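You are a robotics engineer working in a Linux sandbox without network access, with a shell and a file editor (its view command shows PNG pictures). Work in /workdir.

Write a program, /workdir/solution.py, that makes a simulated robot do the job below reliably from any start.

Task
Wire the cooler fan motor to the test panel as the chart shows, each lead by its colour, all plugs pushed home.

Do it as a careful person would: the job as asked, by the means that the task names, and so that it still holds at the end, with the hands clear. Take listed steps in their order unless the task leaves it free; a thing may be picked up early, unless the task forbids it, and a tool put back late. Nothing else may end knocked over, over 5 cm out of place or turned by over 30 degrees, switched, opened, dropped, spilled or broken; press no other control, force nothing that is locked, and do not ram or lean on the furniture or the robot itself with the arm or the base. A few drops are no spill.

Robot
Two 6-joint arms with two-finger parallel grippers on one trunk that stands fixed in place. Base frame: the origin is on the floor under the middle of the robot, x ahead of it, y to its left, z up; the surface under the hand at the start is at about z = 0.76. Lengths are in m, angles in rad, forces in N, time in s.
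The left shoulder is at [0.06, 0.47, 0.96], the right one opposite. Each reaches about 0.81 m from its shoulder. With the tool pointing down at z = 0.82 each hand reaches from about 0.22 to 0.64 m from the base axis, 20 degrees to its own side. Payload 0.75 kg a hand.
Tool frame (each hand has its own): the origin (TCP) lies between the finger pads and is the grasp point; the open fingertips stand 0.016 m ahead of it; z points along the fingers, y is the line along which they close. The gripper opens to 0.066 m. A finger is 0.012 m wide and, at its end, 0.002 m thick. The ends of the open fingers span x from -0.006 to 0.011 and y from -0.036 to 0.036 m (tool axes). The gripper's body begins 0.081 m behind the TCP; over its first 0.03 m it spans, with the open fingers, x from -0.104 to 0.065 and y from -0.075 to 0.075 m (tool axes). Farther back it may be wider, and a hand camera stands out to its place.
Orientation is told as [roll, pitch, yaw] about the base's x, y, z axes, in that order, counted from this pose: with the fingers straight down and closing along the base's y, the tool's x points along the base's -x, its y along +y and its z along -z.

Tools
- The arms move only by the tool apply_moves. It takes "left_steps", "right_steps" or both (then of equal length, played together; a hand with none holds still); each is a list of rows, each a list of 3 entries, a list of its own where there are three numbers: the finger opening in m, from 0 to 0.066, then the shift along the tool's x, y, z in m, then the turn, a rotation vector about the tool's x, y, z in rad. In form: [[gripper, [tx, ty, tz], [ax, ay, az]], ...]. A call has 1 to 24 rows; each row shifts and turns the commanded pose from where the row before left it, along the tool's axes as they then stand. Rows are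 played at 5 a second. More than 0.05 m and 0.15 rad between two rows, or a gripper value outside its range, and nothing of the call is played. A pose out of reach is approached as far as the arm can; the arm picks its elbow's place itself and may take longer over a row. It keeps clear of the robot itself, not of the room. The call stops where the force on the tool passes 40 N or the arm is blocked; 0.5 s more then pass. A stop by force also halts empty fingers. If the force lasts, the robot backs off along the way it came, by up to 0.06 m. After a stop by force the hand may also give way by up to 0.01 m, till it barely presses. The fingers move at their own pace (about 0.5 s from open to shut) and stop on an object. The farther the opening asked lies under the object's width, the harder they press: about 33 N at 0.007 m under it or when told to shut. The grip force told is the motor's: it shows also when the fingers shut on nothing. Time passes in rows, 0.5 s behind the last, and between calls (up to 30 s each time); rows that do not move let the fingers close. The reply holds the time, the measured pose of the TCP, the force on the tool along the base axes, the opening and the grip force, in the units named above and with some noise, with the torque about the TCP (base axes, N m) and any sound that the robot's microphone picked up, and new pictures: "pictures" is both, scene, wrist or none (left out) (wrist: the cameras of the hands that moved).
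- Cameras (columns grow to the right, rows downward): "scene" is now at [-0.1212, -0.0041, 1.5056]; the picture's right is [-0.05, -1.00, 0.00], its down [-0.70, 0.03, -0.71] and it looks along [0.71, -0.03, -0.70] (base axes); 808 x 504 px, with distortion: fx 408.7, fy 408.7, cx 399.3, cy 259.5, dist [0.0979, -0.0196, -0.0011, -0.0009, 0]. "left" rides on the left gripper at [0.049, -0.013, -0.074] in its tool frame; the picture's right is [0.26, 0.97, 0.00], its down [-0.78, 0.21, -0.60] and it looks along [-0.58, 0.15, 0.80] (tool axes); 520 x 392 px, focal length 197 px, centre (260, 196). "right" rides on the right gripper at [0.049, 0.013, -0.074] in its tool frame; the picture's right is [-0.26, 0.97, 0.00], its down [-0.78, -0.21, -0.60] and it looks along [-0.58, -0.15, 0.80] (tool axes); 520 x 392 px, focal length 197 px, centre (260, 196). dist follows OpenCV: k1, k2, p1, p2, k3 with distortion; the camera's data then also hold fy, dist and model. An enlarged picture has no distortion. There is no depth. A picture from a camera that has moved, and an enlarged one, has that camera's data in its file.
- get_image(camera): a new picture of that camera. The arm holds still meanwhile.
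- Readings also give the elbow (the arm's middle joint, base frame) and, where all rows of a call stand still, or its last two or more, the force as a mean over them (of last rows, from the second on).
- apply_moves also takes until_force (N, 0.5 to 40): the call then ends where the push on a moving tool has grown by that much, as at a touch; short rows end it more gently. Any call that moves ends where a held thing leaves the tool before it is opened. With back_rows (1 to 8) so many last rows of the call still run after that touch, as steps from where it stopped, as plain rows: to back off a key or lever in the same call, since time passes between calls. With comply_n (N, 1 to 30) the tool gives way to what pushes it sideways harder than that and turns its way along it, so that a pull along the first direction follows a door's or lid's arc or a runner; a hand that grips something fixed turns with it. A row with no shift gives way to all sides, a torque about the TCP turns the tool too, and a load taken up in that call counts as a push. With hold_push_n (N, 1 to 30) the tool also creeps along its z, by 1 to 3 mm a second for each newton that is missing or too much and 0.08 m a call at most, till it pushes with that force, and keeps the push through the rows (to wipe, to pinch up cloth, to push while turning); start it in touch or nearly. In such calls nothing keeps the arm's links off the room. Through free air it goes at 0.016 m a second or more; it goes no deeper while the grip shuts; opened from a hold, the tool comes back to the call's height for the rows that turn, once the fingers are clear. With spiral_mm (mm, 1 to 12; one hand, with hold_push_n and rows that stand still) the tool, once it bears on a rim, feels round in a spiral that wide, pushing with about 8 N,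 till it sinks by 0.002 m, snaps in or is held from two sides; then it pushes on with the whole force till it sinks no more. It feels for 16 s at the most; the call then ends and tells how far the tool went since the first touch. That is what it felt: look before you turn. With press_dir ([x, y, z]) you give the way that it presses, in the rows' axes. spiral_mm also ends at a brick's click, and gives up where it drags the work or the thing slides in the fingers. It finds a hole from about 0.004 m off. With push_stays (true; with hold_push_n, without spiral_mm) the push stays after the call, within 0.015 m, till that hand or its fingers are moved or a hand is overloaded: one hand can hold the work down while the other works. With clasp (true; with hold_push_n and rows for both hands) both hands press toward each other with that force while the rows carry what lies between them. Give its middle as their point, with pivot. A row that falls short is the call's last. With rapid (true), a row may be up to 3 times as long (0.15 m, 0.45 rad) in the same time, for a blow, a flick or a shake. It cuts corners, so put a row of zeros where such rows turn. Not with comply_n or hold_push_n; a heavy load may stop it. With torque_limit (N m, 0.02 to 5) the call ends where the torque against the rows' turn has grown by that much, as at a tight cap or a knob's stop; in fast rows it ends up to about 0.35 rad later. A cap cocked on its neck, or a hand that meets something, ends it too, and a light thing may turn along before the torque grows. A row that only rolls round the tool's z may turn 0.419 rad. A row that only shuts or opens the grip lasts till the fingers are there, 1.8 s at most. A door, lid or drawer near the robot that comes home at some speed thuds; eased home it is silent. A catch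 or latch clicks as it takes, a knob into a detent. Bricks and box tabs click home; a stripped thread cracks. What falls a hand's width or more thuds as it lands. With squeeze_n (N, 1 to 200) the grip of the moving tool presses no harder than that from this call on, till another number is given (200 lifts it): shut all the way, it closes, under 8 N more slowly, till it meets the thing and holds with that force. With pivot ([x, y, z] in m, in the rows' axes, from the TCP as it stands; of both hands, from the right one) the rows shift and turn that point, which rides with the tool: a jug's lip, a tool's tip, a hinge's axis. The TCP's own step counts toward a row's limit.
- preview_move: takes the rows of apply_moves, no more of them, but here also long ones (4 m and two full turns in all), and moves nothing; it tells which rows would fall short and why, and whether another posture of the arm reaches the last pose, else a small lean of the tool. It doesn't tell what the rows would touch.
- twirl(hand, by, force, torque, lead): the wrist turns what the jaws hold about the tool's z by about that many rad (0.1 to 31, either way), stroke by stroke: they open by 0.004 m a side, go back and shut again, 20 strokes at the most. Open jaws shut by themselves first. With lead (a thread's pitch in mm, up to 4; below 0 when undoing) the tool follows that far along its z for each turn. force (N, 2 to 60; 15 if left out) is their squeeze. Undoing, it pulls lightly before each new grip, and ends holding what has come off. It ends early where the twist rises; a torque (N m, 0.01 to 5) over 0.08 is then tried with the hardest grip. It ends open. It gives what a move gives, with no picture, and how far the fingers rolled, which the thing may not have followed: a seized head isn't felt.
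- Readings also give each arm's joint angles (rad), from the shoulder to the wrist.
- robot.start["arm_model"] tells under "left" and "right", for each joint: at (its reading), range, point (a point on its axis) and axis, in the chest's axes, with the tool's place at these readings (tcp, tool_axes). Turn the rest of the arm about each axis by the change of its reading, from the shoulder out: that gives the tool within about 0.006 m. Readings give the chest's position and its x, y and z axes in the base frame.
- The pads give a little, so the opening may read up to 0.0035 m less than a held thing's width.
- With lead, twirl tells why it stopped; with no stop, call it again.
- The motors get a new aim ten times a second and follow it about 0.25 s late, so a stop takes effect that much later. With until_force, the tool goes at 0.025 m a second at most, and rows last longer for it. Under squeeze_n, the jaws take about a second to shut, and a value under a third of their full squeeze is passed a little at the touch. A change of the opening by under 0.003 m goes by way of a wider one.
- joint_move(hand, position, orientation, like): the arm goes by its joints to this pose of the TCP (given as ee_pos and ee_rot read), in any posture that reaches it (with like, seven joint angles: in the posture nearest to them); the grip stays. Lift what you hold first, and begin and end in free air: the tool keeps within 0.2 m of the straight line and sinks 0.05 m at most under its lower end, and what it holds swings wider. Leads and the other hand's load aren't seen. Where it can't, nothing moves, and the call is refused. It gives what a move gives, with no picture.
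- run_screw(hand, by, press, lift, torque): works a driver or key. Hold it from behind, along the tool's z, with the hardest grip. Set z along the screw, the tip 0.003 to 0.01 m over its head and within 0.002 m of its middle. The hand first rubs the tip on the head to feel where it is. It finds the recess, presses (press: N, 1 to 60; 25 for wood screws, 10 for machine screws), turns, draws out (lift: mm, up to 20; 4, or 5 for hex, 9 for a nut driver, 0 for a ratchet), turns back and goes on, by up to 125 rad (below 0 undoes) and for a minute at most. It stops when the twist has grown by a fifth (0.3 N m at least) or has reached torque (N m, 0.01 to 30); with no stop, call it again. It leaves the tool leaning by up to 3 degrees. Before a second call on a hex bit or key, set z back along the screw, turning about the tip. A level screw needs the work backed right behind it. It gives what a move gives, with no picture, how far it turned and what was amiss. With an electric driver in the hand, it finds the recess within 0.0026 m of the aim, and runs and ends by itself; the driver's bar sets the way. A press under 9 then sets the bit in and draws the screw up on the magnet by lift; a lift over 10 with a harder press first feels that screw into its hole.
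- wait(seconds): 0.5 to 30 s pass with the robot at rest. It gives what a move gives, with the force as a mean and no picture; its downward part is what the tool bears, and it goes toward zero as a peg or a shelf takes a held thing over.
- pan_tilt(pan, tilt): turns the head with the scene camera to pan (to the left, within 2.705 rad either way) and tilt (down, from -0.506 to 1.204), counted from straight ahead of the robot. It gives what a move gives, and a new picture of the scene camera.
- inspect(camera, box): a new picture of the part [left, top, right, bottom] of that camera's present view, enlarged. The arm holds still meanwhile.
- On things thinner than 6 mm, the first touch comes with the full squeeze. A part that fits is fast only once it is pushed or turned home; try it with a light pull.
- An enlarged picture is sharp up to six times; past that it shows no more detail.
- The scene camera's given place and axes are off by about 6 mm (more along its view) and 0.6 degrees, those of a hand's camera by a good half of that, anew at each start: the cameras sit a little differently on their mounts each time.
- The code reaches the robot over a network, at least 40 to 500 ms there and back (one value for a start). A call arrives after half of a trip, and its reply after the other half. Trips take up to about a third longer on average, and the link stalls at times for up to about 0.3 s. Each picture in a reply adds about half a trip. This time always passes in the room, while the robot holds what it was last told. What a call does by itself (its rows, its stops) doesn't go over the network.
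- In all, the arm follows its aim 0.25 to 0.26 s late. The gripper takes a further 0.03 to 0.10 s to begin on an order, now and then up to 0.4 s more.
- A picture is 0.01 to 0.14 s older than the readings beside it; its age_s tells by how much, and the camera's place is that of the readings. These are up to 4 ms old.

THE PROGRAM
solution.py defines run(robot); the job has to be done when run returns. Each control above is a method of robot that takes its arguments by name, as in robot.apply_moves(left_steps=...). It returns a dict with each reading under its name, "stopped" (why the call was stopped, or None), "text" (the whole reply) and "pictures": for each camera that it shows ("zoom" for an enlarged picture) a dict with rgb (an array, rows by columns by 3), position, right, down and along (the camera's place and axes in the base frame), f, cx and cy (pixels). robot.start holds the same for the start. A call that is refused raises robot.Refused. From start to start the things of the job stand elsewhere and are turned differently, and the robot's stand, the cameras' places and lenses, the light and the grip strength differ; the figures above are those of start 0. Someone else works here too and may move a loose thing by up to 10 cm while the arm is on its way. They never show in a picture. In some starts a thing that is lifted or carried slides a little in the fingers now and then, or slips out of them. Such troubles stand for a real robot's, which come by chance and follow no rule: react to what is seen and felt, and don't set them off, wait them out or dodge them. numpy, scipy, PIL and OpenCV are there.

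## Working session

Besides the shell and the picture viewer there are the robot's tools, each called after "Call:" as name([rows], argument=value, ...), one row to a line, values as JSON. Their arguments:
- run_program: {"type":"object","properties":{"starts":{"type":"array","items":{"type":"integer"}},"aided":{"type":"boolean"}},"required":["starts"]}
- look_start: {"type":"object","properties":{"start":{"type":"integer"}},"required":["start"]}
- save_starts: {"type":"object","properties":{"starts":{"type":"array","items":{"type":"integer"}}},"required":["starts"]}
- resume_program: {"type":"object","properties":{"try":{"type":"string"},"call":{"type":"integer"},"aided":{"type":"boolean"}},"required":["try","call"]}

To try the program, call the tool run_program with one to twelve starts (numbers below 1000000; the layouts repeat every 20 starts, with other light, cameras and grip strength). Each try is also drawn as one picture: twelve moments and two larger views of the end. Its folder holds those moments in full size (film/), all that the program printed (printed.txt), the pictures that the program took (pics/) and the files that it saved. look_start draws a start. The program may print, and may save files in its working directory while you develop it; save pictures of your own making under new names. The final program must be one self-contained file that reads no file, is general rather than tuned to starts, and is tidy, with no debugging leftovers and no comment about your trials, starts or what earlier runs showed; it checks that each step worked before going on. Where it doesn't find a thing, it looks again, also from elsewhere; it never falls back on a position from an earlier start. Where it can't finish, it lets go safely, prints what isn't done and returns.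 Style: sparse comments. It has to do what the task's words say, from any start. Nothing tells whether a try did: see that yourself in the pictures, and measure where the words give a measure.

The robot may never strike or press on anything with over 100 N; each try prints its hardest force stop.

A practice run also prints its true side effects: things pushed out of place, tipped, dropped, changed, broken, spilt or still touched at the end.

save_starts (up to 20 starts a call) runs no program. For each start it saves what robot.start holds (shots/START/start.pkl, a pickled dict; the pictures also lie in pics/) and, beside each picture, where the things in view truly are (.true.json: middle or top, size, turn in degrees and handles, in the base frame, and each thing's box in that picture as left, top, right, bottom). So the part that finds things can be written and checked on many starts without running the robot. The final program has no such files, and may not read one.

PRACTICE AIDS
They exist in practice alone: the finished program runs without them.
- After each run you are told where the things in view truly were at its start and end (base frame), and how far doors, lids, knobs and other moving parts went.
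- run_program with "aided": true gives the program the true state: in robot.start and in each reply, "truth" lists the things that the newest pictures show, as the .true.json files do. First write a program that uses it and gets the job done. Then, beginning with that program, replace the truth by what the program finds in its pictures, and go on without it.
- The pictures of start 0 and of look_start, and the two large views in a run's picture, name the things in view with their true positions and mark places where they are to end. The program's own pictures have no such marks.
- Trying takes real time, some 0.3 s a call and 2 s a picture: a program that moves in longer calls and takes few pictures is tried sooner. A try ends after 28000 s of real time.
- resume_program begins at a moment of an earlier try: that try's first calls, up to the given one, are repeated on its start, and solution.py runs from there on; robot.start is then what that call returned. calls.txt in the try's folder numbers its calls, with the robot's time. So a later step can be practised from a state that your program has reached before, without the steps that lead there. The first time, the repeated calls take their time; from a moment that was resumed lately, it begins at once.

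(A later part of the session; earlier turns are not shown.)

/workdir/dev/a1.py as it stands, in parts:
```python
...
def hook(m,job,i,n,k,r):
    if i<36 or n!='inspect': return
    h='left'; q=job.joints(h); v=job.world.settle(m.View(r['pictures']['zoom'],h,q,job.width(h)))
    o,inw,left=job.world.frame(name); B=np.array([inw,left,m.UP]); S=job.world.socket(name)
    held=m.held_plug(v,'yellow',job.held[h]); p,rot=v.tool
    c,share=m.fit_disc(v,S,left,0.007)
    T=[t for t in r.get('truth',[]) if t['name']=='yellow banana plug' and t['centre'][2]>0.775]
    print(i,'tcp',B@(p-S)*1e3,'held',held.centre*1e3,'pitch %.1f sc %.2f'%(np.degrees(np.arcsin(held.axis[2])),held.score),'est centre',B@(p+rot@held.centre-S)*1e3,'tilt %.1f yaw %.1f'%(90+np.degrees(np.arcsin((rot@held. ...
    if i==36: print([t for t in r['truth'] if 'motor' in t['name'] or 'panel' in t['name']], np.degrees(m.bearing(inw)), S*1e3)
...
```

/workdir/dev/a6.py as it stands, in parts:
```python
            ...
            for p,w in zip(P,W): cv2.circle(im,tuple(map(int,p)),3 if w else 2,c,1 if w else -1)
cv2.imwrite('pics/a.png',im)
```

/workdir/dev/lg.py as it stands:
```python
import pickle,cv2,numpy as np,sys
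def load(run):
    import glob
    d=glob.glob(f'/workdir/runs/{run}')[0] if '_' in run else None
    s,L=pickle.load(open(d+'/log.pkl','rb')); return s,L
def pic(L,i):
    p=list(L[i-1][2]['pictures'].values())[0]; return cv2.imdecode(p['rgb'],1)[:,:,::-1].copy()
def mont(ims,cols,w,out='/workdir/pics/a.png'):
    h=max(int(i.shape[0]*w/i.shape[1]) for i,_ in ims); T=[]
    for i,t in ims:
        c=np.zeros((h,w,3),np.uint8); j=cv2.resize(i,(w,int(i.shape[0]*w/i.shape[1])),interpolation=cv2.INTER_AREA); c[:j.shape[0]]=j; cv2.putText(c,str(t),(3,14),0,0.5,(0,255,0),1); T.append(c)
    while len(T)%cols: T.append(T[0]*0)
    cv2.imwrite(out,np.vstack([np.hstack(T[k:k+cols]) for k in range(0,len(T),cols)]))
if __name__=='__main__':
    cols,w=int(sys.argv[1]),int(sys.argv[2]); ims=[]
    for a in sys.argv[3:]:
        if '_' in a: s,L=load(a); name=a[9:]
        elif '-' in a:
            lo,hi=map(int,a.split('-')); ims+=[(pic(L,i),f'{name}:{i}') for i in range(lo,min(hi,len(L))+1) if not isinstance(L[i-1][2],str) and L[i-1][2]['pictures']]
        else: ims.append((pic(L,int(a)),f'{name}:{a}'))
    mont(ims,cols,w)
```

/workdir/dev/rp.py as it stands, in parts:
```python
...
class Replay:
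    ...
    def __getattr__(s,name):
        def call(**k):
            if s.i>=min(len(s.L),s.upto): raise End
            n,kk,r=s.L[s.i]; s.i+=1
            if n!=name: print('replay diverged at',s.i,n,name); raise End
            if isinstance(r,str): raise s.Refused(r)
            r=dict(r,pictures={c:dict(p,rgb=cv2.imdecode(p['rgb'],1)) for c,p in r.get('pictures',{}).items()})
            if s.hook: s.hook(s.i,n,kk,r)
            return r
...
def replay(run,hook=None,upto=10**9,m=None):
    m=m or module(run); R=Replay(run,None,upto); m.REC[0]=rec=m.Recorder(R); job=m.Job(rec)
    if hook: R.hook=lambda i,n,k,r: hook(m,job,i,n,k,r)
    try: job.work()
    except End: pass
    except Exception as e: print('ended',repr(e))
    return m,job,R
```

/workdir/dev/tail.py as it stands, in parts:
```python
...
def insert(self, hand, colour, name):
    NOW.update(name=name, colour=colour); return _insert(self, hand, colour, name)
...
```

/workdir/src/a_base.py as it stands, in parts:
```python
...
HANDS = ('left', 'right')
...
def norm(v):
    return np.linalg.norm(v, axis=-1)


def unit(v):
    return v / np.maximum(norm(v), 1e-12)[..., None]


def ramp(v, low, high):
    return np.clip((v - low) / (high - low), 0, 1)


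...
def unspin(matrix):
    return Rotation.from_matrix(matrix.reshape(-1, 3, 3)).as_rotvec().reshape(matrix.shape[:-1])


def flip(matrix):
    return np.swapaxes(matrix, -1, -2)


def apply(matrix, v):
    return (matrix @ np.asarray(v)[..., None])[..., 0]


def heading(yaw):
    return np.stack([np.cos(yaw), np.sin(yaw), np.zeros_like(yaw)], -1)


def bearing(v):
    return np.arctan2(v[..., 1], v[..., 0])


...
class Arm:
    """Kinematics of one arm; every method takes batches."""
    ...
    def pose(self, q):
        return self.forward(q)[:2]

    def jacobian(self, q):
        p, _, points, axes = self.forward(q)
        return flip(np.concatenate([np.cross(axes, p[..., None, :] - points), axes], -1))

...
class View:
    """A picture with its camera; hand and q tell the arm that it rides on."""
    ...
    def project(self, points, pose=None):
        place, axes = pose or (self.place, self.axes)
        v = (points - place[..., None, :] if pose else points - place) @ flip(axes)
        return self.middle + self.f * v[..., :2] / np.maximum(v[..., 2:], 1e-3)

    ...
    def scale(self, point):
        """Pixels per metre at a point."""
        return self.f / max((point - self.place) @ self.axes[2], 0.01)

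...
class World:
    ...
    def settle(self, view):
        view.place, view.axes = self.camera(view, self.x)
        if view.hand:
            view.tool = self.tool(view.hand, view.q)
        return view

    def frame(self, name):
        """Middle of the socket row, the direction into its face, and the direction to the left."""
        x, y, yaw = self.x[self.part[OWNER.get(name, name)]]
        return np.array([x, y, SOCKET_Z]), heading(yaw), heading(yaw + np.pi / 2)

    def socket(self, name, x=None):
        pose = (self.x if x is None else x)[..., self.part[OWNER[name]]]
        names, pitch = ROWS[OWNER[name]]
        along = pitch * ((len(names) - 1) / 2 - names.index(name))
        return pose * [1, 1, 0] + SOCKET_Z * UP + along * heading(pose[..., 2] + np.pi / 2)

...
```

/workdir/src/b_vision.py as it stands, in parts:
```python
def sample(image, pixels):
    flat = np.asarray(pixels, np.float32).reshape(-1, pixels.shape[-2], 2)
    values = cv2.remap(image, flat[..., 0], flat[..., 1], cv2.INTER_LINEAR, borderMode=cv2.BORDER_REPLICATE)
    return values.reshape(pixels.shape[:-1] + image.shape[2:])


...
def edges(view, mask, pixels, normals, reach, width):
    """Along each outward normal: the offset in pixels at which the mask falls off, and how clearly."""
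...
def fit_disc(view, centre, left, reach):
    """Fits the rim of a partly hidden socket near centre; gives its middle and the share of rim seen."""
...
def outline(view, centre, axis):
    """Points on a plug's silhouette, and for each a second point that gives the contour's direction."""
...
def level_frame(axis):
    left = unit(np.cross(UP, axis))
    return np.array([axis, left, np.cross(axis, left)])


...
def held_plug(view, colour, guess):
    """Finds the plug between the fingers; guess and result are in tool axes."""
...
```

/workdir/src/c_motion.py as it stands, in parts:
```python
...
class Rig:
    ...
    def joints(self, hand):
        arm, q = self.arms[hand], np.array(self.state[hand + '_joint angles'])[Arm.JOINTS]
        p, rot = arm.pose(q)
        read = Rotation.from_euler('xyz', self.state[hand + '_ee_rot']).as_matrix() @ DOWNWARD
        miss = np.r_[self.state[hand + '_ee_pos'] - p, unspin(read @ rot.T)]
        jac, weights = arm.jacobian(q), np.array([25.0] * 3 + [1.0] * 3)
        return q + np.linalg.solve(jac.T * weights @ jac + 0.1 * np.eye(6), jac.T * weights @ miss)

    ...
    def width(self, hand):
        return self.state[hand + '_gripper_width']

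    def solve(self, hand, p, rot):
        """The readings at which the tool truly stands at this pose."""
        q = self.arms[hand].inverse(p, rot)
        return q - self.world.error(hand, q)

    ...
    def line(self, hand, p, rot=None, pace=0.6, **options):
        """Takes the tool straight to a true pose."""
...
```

```bash
cd /workdir; cat > dev/a8.py <<'E'
import sys; sys.path.insert(0,'dev'); from lg import *
exec(''.join(open('src/'+f).read() for f in ('a_base.py',)))
np.set_printoptions(precision=1,suppress=True,linewidth=190)
for st in (0,12):
  s,L=load(f'012_start{st}')
  O=pickle.load(open(f'runs/012_start{st}/id.pkl','rb'))
  for h in HANDS:
    a=Arm(s,h); o=[x for x in O if x[0]==h]; C=np.array([x[2] for x in o]); Q=np.array([x[3] for x in o])
    R=[r for n,k,r in L if any(r[h+'_joint angles'] is x[4] or False for x in o)]
    i0=[i for i,(n,k,r) in enumerate(L) if r[h+'_joint angles']==o[0][4] and h+'_steps' in k and len(k[h+'_steps'])==1][0]
    Wr=np.array([np.r_[r[h+'_force'],r[h+'_moment']] for n,k,r in L[i0:i0+len(o)]]); T=-apply(flip(a.jacobian(Q)),Wr)
    print(st,h,'tau sd',T.std(0)*10,'lag sd',(C-Q).std(0)*1e3,'corr',np.array([np.corrcoef(T[:,j],(C-Q)[:,j])[0,1] for j in range(6)])*10)
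    pc,rc=a.pose(C); pq,rq=a.pose(Q)
    if st==0 and h=='right':
        for i in range(0,46): print(o[i][1],'%3.0f'%((C[i]-C[0])[0]*1e3),'q',(Q[i]-Q[0])*1e3,'lag',(C-Q-(C-Q).mean(0))[i]*1e3,'tau',T[i]*10)
E
python3 dev/a8.py
```

```text
0 left tau sd [ 9.1 10.8 19.5  1.7 19.7  0.3] lag sd [ 2.3 11.9  7.1  3.6  4.9  3.5] corr [ 1.5  1.8 -0.6  3.8  1.7  5.8]
0 right tau sd [ 5.6  3.  19.1  1.6 10.   0.5] lag sd [2.7 9.  6.6 3.7 4.3 3.8] corr [ 7.3  0.   9.1 -4.3 -5.7  4.5]
0   0 q [0. 0. 0. 0. 0. 0.] lag [ 2.1  8.3  6.1 -3.7 -3.3  5.9] tau [ 1.3  9.9 10.8  2.4 -0.3 -0.4]
0   2 q [ 4.5  4.3  0.7 -2.  -0.6  7.1] lag [-0.4  6.   3.4  0.3 -0.7  0.9] tau [ 1.3  8.1  6.2  0.8 -1.8 -0.6]
0   4 q [ 5.   3.8  1.5  0.1 -2.1  6.4] lag [1.1 8.5 0.6 0.1 2.8 3.6] tau [ 2.6  3.9 -1.8  1.1 -4.4 -0.1]
0   6 q [ 4.9  4.8  1.2  2.5 -1.7  6.9] lag [ 3.2  9.5 -1.  -0.2  4.4  5.1] tau [ 3.2  3.1 -7.9  0.4 -5.   0.4]
0   8 q [ 8.7  5.3  0.9  2.4 -0.9  9.5] lag [ 1.4 11.  -2.8  1.9  5.6  4.4] tau [ 5.2  0.5 -7.7  1.2 -4.1  0.6]
0  10 q [10.2 10.4  1.2  7.   1.7 11.9] lag [ 1.9  7.9 -5.1 -0.7  5.   4.1] tau [  4.2  -4.  -20.7  -1.6  -9.4   0.7]
0  12 q [10.2 13.7 -0.6  9.3  3.7 13.8] lag [ 3.9  6.6 -5.3 -1.   5.   4.2] tau [  6.3  -5.7 -24.5  -1.9 -11.3   0.7]
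0  14 q [13.3 13.8  0.3  7.2  1.7 16.4] lag [ 2.8  8.5 -8.2  3.   9.   3.6] tau [  5.7  -2.  -14.4  -0.1  -6.3   0.2]
1  14 q [13.5 13.9 -0.5  7.4  2.3 16.2] lag [ 2.6  8.4 -7.4  2.8  8.4  3.7] tau [  7.6  -1.2 -15.8   0.7  -8.2   0.7]
0  16 q [14.4 17.3 -4.9 15.2 11.4 16.5] lag [ 3.6  7.  -4.9 -2.9  1.3  5.5] tau [  6.5  -4.1 -22.   -1.5  -9.6   0.6]
0  18 q [18.6 18.6 -6.1 14.3 13.1 23.4] lag [ 1.5  7.7 -5.8 -0.1  1.6  0.6] tau [  7.8  -5.4 -21.1  -0.9  -9.7   0.3]
0  20 q [19.3 19.2 -7.8 14.4 14.3 23.7] lag [ 2.8  9.1 -6.1  1.9  2.4  2.2] tau [  4.4  -0.9 -20.6  -2.1 -10.    0.4]
0  22 q [22.5 20.7 -9.  14.5 15.2 26.6] lag [ 1.6  9.6 -6.9  3.8  3.5  1.4] tau [  3.3  -0.1 -15.7  -1.2  -8.1   0.5]
0  24 q [ 27.1  24.5 -10.7  13.8  15.4  32. ] lag [-1.   7.8 -7.1  6.5  5.3 -2.1] tau [  9.2  -4.4 -23.2  -1.4 -10.9  -0.1]
0  26 q [ 28.1  28.8 -19.2  23.8  27.8  30.7] lag [-0.   5.5 -0.7 -1.5 -5.1  1.2] tau [  4.5  -3.  -20.2  -2.   -9.1   0.1]
0  28 q [ 28.9  31.  -19.7  23.2  27.4  34.3] lag [ 1.2  5.3 -2.2  1.1 -2.7 -0.3] tau [  5.6   0.9 -17.4  -0.9 -10.5   0.4]
0  30 q [ 29.2  31.3 -20.3  23.3  27.7  34.3] lag [ 2.9  7.  -3.5  3.  -1.   1.7] tau [  6.1  -2.8 -20.7  -1.5 -10.7   0.4]
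1  30 q [ 29.3  31.8 -21.3  23.3  28.1  34.2] lag [ 2.8  6.5 -2.6  3.  -1.4  1.7] tau [  6.8  -0.7 -16.8  -0.2  -9.6   0.3]
0  28 q [ 29.4  31.9 -21.7  23.4  28.4  34.1] lag [ 0.7  4.4 -0.2  0.9 -3.7 -0.2] tau [  2.9  -2.4 -17.2  -2.2  -7.9   0.1]
0  26 q [ 30.7  32.2 -22.1  23.6  29.   35.1] lag [-2.7  2.1  2.2 -1.4 -6.2 -3.2] tau [  6.5  -1.3 -12.    0.6  -6.5   0.2]
0  24 q [ 30.5  31.3 -21.5  23.9  27.4  34.7] lag [-4.5  1.   3.6 -3.6 -6.7 -4.8] tau [  0.6  -1.  -12.2  -1.3  -5.9   0.6]
0  22 q [ 26.3  31.  -21.5  22.5  20.1  27.9] lag [-2.2 -0.7  5.7 -4.3 -1.4  0.1] tau [-4.   1.9 13.5  0.3  6.  -0.6]
0  20 q [ 24.9  31.  -21.1  22.3  19.3  27. ] lag [-2.8 -2.7  7.2 -6.1 -2.6 -1. ] tau [-9.9  2.5 17.2 -1.1  8.2 -0.4]
0  18 q [ 19.3  32.6 -20.7  23.6  18.2  21.9] lag [ 0.8 -6.3  8.8 -9.3 -3.4  2.1] tau [-3.3  1.8 20.   2.1  9.4 -0.6]
0  16 q [ 20.1  30.5 -15.1  13.5  14.1  22. ] lag [-2.  -6.2  5.3 -1.2 -1.4 -0.1] tau [-3.8  0.1 20.6  2.4 11.4 -0.2]
0  14 q [ 19.4  30.2 -14.8  13.4  13.8  21.5] lag [-3.3 -7.9  6.9 -3.1 -3.1 -1.5] tau [-3.8 -3.8 10.5  1.   8.7 -0. ]
1  14 q [ 19.2  29.8 -14.2  13.3  13.7  21.3] lag [-3.1 -7.5  6.3 -3.1 -3.  -1.4] tau [-6.1 -1.5 15.   1.3 10.8  0.3]
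0  12 q [ 15.5  30.2 -14.4  13.2  14.8  18.1] lag [-1.4 -9.9  8.5 -4.9 -6.  -0.1] tau [-4.1 -6.9  2.9 -0.8  4.9  0.2]
0  10 q [ 14.5  28.9 -10.5   5.1  11.9  15.3] lag [ -2.4 -10.6   6.6   1.2  -5.2   0.6] tau [-6.1  2.4 26.5  2.8 13.2 -0.2]
0   8 q [ 12.9  29.1 -10.3   4.7   8.4  17.6] lag [ -2.8 -12.8   8.4  -0.5  -3.7  -3.7] tau [-10.2  -1.2  24.6   2.1  14.6   0.5]
0   6 q [11.4 28.2 -9.7  5.2  8.1 15.8] lag [ -3.3 -13.9   9.8  -3.   -5.4  -3.8] tau [-7.5 -7.  17.2  1.3 13.8  0.3]
0   4 q [ 9.2 27.1 -7.4 -1.9  4.5 12.6] lag [ -3.1 -14.8   9.5   2.1  -3.8  -2.6] tau [-6.1 -0.1 23.3  1.9 12.2 -0.2]
0   2 q [ 7.4 24.2 -3.6 -1.5 -1.3 12. ] lag [ -3.3 -13.9   7.8  -0.2   0.   -4.1] tau [-9.  -1.  26.7  2.7 15.2  0.3]
0   0 q [ 4.  20.2 -2.7 -2.2 -0.7  7.1] lag [ -1.9 -11.9   8.8  -1.6  -2.6  -1.1] tau [-6.8 -3.1 22.4  2.5 13.3 -0.1]
0  -2 q [ 1.  17.9  0.1 -2.4 -2.7  0.2] lag [ -1.  -11.6   8.1  -3.4  -2.6   3.8] tau [-6.9  0.5 23.7  2.5 12.6 -0.2]
1  -2 q [ 0.1 17.2  0.7 -0.2 -2.9 -0.2] lag [  0.  -10.9   7.4  -5.5  -2.4   4.2] tau [-6.8 -2.6 18.7  1.5 11.1 -0.1]
0  -4 q [-0.6 16.9  1.3 -2.5 -3.6 -2.9] lag [ -1.3 -12.6   8.8  -5.3  -3.7   4.9] tau [-9.1 -4.4 16.5  0.7 12.4  0.4]
0  -6 q [ -1.5  16.    5.6  -9.7 -11.4   2.4] lag [ -2.4 -13.7   6.5  -0.    2.1  -2.4] tau [-6.1 -2.  24.6  2.4 14.1 -0.2]
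0  -8 q [ -3.4  15.9   6.3 -10.2 -11.8   3. ] lag [ -2.5 -15.6   7.9  -1.5   0.5  -5. ] tau [-5.9 -4.8 18.   0.4 11.7 -0.6]
0 -10 q [ -4.7  12.5   7.5  -9.2 -12.5   2.1] lag [ -3.2 -14.2   8.6  -4.6  -0.8  -6.2] tau [-3.3 -2.4 21.8  3.1 13.  -0.2]
0 -12 q [ -5.4   9.7  10.5 -15.7 -12.5   0.4] lag [ -4.5 -13.4   7.6  -0.   -2.8  -6.4] tau [-6.4 -2.8 25.   1.5 14.5 -0.8]
0 -14 q [ -9.    9.5  11.1 -15.8 -13.7  -3.6] lag [ -2.9 -15.2   9.   -2.   -3.6  -4.5] tau [-6.4 -1.7 20.9  0.6 12.2 -0.6]
0 -12 q [ -9.2   9.1  11.5 -15.7 -13.9  -3.8] lag [ -0.7 -12.8   6.6  -0.   -1.4  -2.2] tau [-3.2 -3.3 18.   1.7 11.6 -0.4]
0 -10 q [ -8.4   8.4  11.3 -15.5 -13.   -3.6] lag [  0.5 -10.1   4.9   1.8  -0.3  -0.5] tau [-3.5 -0.7 23.8  2.8 14.2 -0.5]
1 -10 q [ -8.4   7.8  11.9 -15.5 -13.   -3.5] lag [ 0.5 -9.5  4.2  1.8 -0.3 -0.5] tau [-6.3 -3.1 21.   1.5 14.1 -0.4]
0  -8 q [ -7.2   7.2  12.3 -15.4 -12.2  -2.8] lag [ 1.3 -6.9  1.8  3.6  0.9  0.7] tau [-3.  -4.5  3.7  0.4  6.6  0.6]
12 left tau sd [12.  13.4 28.6  1.4 27.8  0.3] lag sd [ 2.7 12.7  8.5  3.9  5.9  3.1] corr [ 3.8 -4.4  3.3  4.  -0.5  3.2]
12 right tau sd [ 5.6  2.9 18.7  1.6  9.3  0.6] lag sd [2.6 8.2 7.2 5.2 5.1 3.2] corr [ 5.6 -2.5  9.1 -4.9 -7.1  2.2]
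```

```bash
cd /workdir; cat > dev/a9.py <<'E'
import sys; sys.path.insert(0,'dev'); from lg import *
exec(''.join(open('src/'+f).read() for f in ('a_base.py',)))
np.set_printoptions(precision=1,suppress=True,linewidth=190)
im=np.full((1000,1800,3),255,np.uint8); cols=[(0,0,255),(0,160,0),(255,0,0)]
for c,st in zip(cols,(0,12,7)):
  s,L=load(f'012_start{st}')
  O=pickle.load(open(f'runs/012_start{st}/id.pkl','rb'))
  for k,h in enumerate(HANDS):
    a=Arm(s,h); o=[x for x in O if x[0]==h]; C=np.array([x[2] for x in o]); Q=np.array([x[3] for x in o])
    pc,rc=a.pose(C); pq,rq=a.pose(Q); az=bearing(pq[0]-a.shoulder); B=level_frame(heading(az))
    E=np.hstack([(pc-pq)@B.T,unspin(rc@flip(rq))@B.T*0.5]); E-=E.mean(0)
    for j in range(6):
        x0,y0=10+900*k,85+165*j; cv2.line(im,(x0,y0),(x0+880,y0),(200,200,200))
        for t in(-4,-2,2,4): cv2.line(im,(x0,y0+t*16),(x0+880,y0+t*16),(235,235,235))
        P=np.stack([x0+np.arange(len(E))*8.5,y0-E[:,j]*16000],1).astype(np.int32); cv2.polylines(im,[P],False,c,1)
        cv2.putText(im,['radial','tang','up','rot radial','rot tang','rot z'][j],(x0,y0-60),0,0.5,(0,0,0))
cv2.imwrite('pics/a.png',im)
E
python3 dev/a9.py
```

```text
Traceback (most recent call last):
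  File "/workdir/dev/a9.py", line 10, in <module>
    pc,rc=a.pose(C); pq,rq=a.pose(Q); az=bearing(pq[0]-a.shoulder); B=level_frame(heading(az))
                                                                      ^^^^^^^^^^^
NameError: name 'level_frame' is not defined
```

View /workdir/pics/a.png

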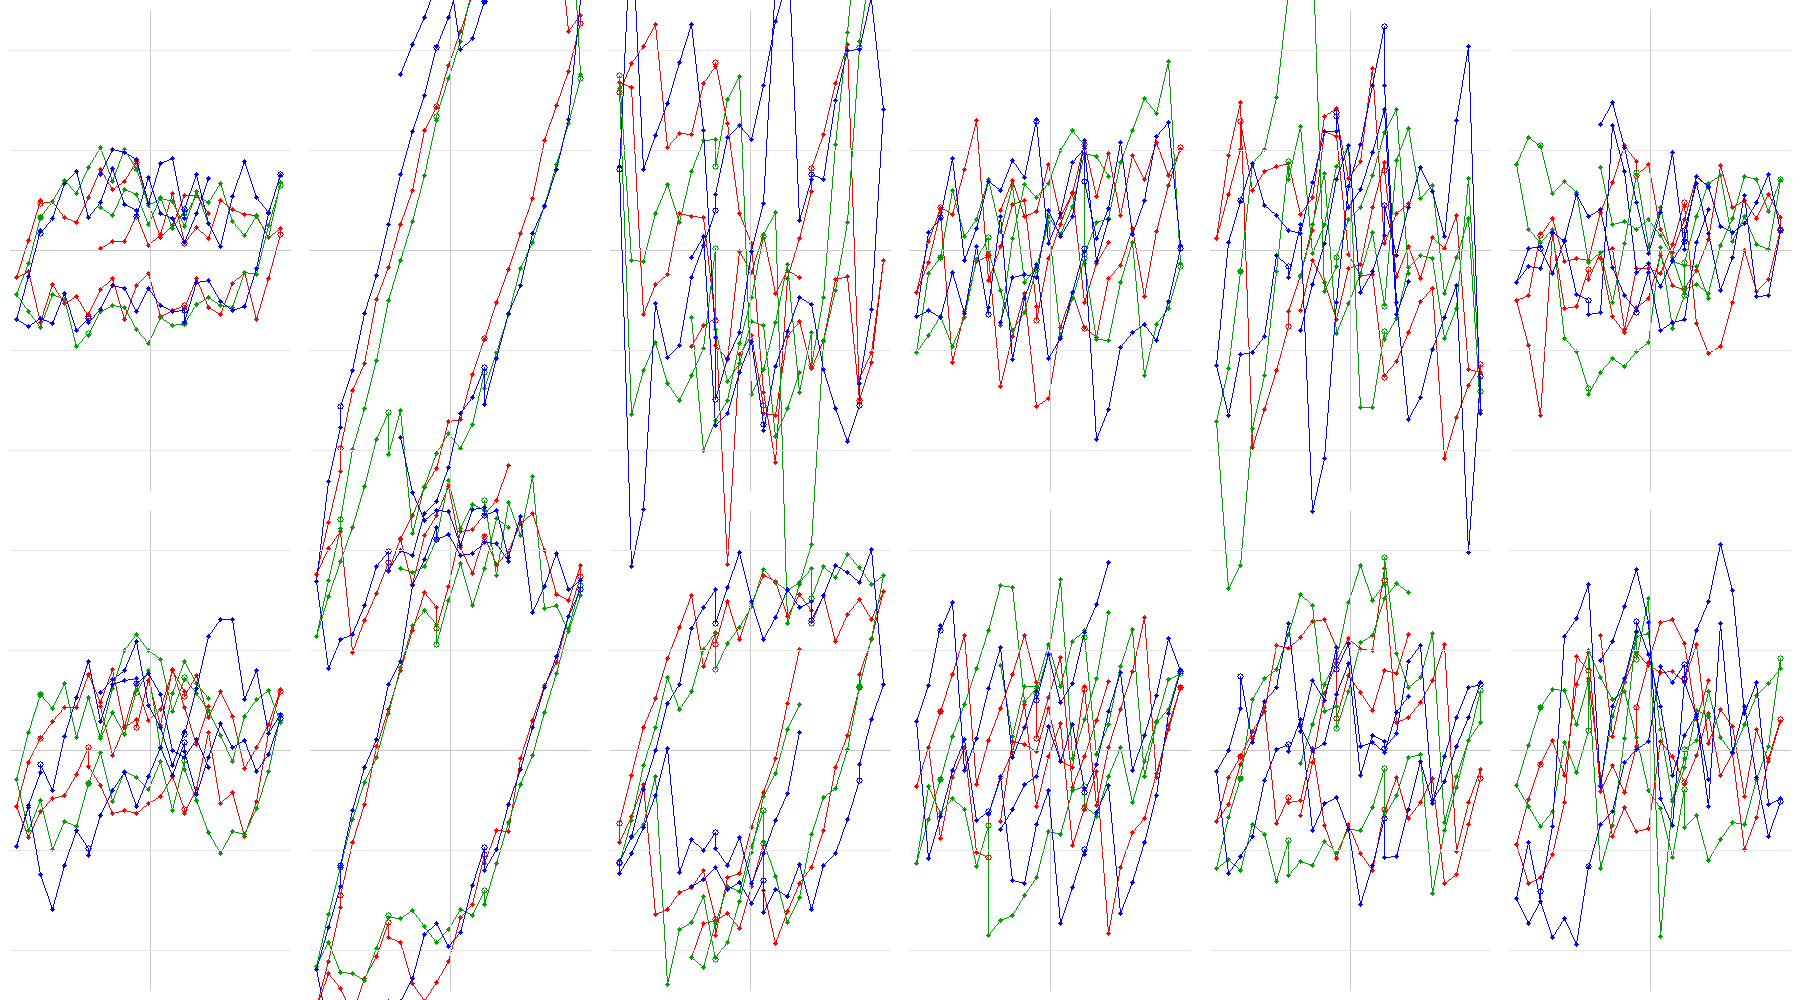

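```bash
cd /workdir; sed -i "s/('a_base.py',)/('a_base.py','b_vision.py')/" dev/a9.py; python3 dev/a9.py
```

```text
(no output)
```

View /workdir/pics/a.png

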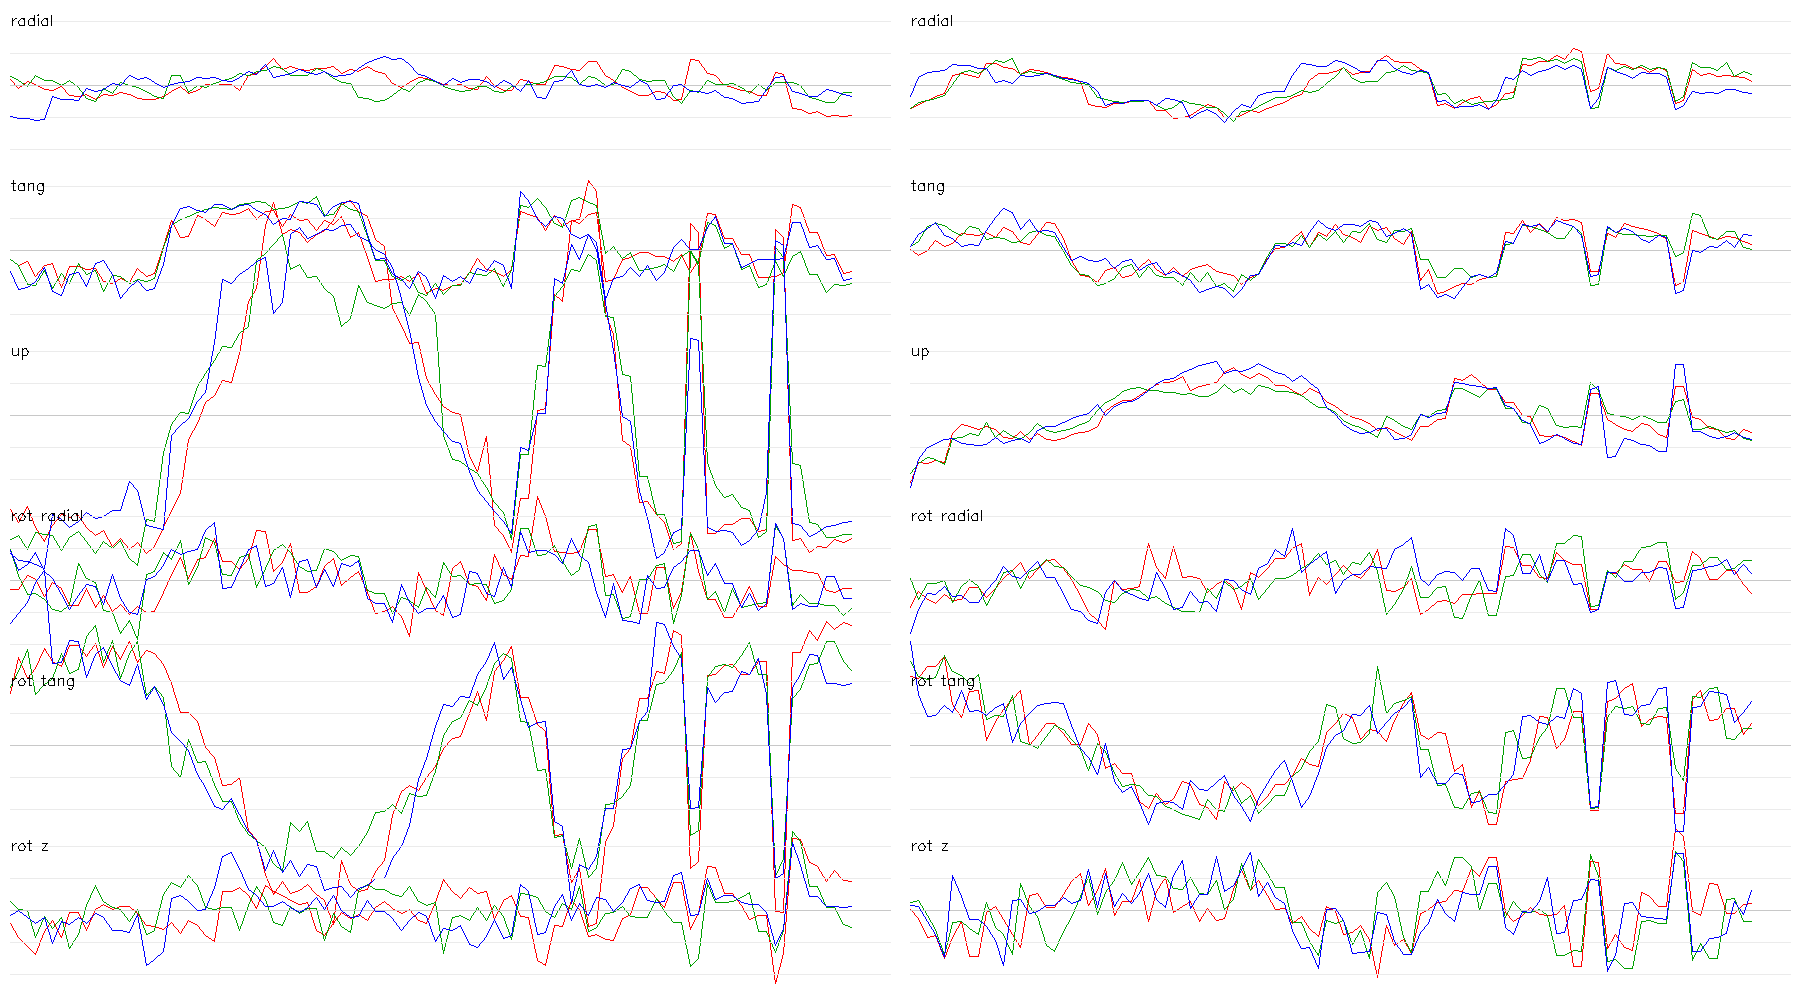

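```bash
cd /workdir/dev; cat > a10.py <<'E'
from rp import *
from scipy.optimize import least_squares
np.set_printoptions(precision=1,suppress=True,linewidth=190)
ims=[]
def free_disc(m,v,c,left,inw):
    grey=cv2.GaussianBlur(v.image.min(2),(0,0),0.7); ang=np.linspace(0,2*np.pi,60,endpoint=False); ring=np.stack([np.cos(ang),np.sin(ang)],-1)@np.array([left,m.UP])
    light=np.percentile(m.sample(grey,v.project(c+1.4*m.DISC*ring)),95); dark=m.ramp(grey,0.85*light,0.45*light).astype(np.float32); sc=v.scale(c); c=c.copy()
    for search in (0.001,0.0006,0.0005):
        px=v.project(c+m.DISC*ring); t=np.roll(px,-1,0)-np.roll(px,1,0); n=m.unit(t[:,::-1]*[1,-1]); n*=np.sign(np.sum(n*(px-v.project(c)),-1))[:,None]
        off,st=m.edges(v,dark,px,n,max(2,search*sc),0.0006*sc); w=(st>0.4)/(1+(off/1.0)**2)
        J=np.stack([np.sum((v.project(c+m.DISC*ring+1e-5*e)-px)*n,-1)/1e-5 for e in np.eye(3)],-1)
        H=J.T*w@J+1e3*np.eye(3); c+=np.linalg.solve(H,J.T*w@off)
    return c,np.sqrt(np.linalg.inv(H)[0,0])*0.3,np.mean(st>0.4)
for run,name,idx in (('011_start12','RUN',(35,37,44,47,49,60,65,80)),('011_start2','RUN',(36,38,53)),('011_start13','RUN',(36,38,59)),('011_start0','OUT',(37,39,55,71,82))):
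    def hook(m,job,i,n,k,r):
        if i not in idx: return
        h='left'; q=job.joints(h); v=job.world.settle(m.View(r['pictures']['zoom'],h,q,job.width(h)))
        o,inw,left=job.world.frame(name); B=np.array([inw,left,m.UP]); S=job.world.socket(name)
        held=m.held_plug(v,'yellow',job.held[h]); p,rot=v.tool
        c,share=m.fit_disc(v,S,left,0.005); f,sd,sh=free_disc(m,v,c,left,inw)
        C,a=p+rot@held.centre,rot@held.axis
        print(run[4:],i,'held',held.centre*1e3,'%.1f sc %.2f'%(np.degrees(np.arcsin(held.axis[2])),held.score),'tip',B@(C+m.TIP*a-S)*1e3,'disc',B@(c-S)*1e3,'free',B@(f-S)*1e3,'sd %.1f %.2f'%(sd*1e3,sh),'range %.0f %.0f'%(m.norm(C-v.place)*1e3,m.norm(c-v.place)*1e3))
        if i in(44,60,80,53,59,55):
            u=v.project(C+0.012*a); x0,y0=int(u[0]-75),max(int(u[1]-130),0)
            im=cv2.resize(r['pictures']['zoom']['rgb'][y0:y0+220,x0:x0+150,::-1],None,fx=4,fy=4,interpolation=cv2.INTER_CUBIC)
            for w in v.project(m.outline(v,C,a)[0]): cv2.circle(im,(int((w[0]-x0+.5)*4),int((w[1]-y0+.5)*4)),2,(255,0,0),-1)
            for P,col in ((C+m.TIP*a,(0,0,255)),(C+m.HALF*a,(0,0,255)),(c,(0,255,0))): w=v.project(P); cv2.circle(im,(int((w[0]-x0+.5)*4),int((w[1]-y0+.5)*4)),4,col,-1)
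            ims.append((im,f'{run} {i}'))
    replay(run,hook,max(idx))
mont(ims,6,320)
E
python3 a10.py
```

```text
start12 35 held [2.1635 0.615  8.7909] 13.1 sc 0.97 tip [-24.2393   2.495    1.2292] disc [-0.      0.5246  2.0866] free [1.5954 0.5162 1.2016] sd 0.3 0.75 range 95 137
start12 37 held [ 2.4359 -0.0389  8.8153] 13.1 sc 1.00 tip [-13.6641   3.5106  -1.3457] disc [ 0.     -0.0732  0.2002] free [-0.3823 -0.0823  0.4435] sd 0.3 0.62 range 95 127
start12 44 held [2.1503 0.4019 9.2113] 12.1 sc 0.94 tip [ 1.4251 -0.2308  2.2608] disc [-0.     -0.0891  0.2605] free [-0.1593 -0.0866  0.3796] sd 0.3 0.42 range 95 117
start12 47 held [2.3498 0.6925 8.892 ] 12.8 sc 0.95 tip [-26.3845   5.0835  -0.4869] disc [-0.      0.2521  0.265 ] free [-0.1207  0.2521  0.3367] sd 0.4 0.58 range 95 139
start12 49 held [2.349  0.3664 9.2575] 12.7 sc 1.00 tip [-11.0786   1.1108  -0.1403] disc [-0.      0.0292  0.3489] free [-0.1757  0.024   0.4561] sd 0.2 0.73 range 95 126
start12 60 held [2.2164 0.0622 8.4284] 12.7 sc 0.95 tip [ 0.6659 -0.5906  1.3752] disc [-0.     -0.3907  0.2309] free [-0.0785 -0.3821  0.2844] sd 0.3 0.42 range 95 117
start12 65 held [2.7566 0.0529 8.9097] 12.9 sc 1.00 tip [-13.7731   3.421   -0.4625] disc [ 0.     -0.1287 -0.0165] free [-0.5585 -0.1381  0.3493] sd 0.3 0.62 range 95 128
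start12 80 held [2.4527 0.3313 8.9934] 11.7 sc 1.00 tip [13.6602  0.3854  2.7272] disc [-0.     -0.3075  0.7848] free [ 0.5474 -0.263   0.3229] sd 1.8 0.27 range 95 107
start2 36 held [ 1.7646 -0.1849  9.0118] 14.3 sc 0.77 tip [-25.0356   3.072   -1.2298] disc [-0.      0.7071  0.8708] free [-0.643   0.7059  1.2454] sd 0.3 0.68 range 88 130
start2 38 held [ 1.6008 -0.2722  8.5881] 14.7 sc 0.85 tip [-12.1421   1.6218  -0.1923] disc [-0.      0.4814  0.2406] free [-1.3298  0.4602  1.1146] sd 0.2 0.72 range 88 120
start2 53 held [ 1.7941 -0.1389  9.4221] 14.5 sc 1.00 tip [13.5762  1.0116  2.0943] disc [-0.      0.5813  0.1971] free [-1.482   0.512   1.4362] sd 1.3 0.28 range 88 101
start13 36 held [2.7279 0.022  8.9778] 15.6 sc 0.88 tip [-24.4031   2.0095  -0.7873] disc [0.     0.7104 0.5223] free [-1.1876  0.5585  1.1453] sd 0.3 0.68 range 92 135
start13 38 held [1.0234 0.1112 9.9006] 20.2 sc 0.81 tip [-9.7824  2.3121 -1.9637] disc [ 0.    -0.007 -0.061] free [-1.7785 -0.2818  1.0469] sd 0.3 0.60 range 94 125
start13 59 held [1.9766 0.0978 9.2255] 17.9 sc 0.97 tip [13.8524  1.9343  2.3967] disc [0.     1.8701 0.8567] free [ 3.2464  2.342  -1.102 ] sd 0.5 0.35 range 93 105
start0 37 held [-0.5937 -0.4153 11.5669] 28.6 sc 1.00 tip [-23.7205   2.4501  -0.9108] disc [ 0.      1.5135 -0.3268] free [ 0.372   1.4967 -0.5025] sd 0.6 0.55 range 103 149
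start0 39 held [-1.1522 -0.5544 10.9996] 26.3 sc 1.00 tip [-12.7984   2.3369  -1.7856] disc [-0.      0.4625 -0.1231] free [-0.3846  0.5146  0.045 ] sd 0.6 0.52 range 102 138
start0 55 held [-0.4433 -0.2518 10.7639] 26.7 sc 0.97 tip [-2.3202  2.5423 -6.6304] disc [-0.      1.1554 -0.1119] free [-0.8297  1.2465  0.3022] sd 0.7 0.47 range 102 126
start0 71 held [-0.5942 -0.3592 10.8708] 26.7 sc 1.00 tip [-2.463   0.9954 -7.8547] disc [ 0.      0.6133 -0.2779] free [-0.6896  0.6806  0.0333] sd 0.6 0.48 range 102 126
start0 82 held [-0.7429 -0.5411 10.5074] 25.8 sc 1.00 tip [-2.8494  0.4697 -1.6042] disc [0.     0.6309 0.1721] free [-0.4432  0.6898  0.4027] sd 0.5 0.48 range 102 129
```

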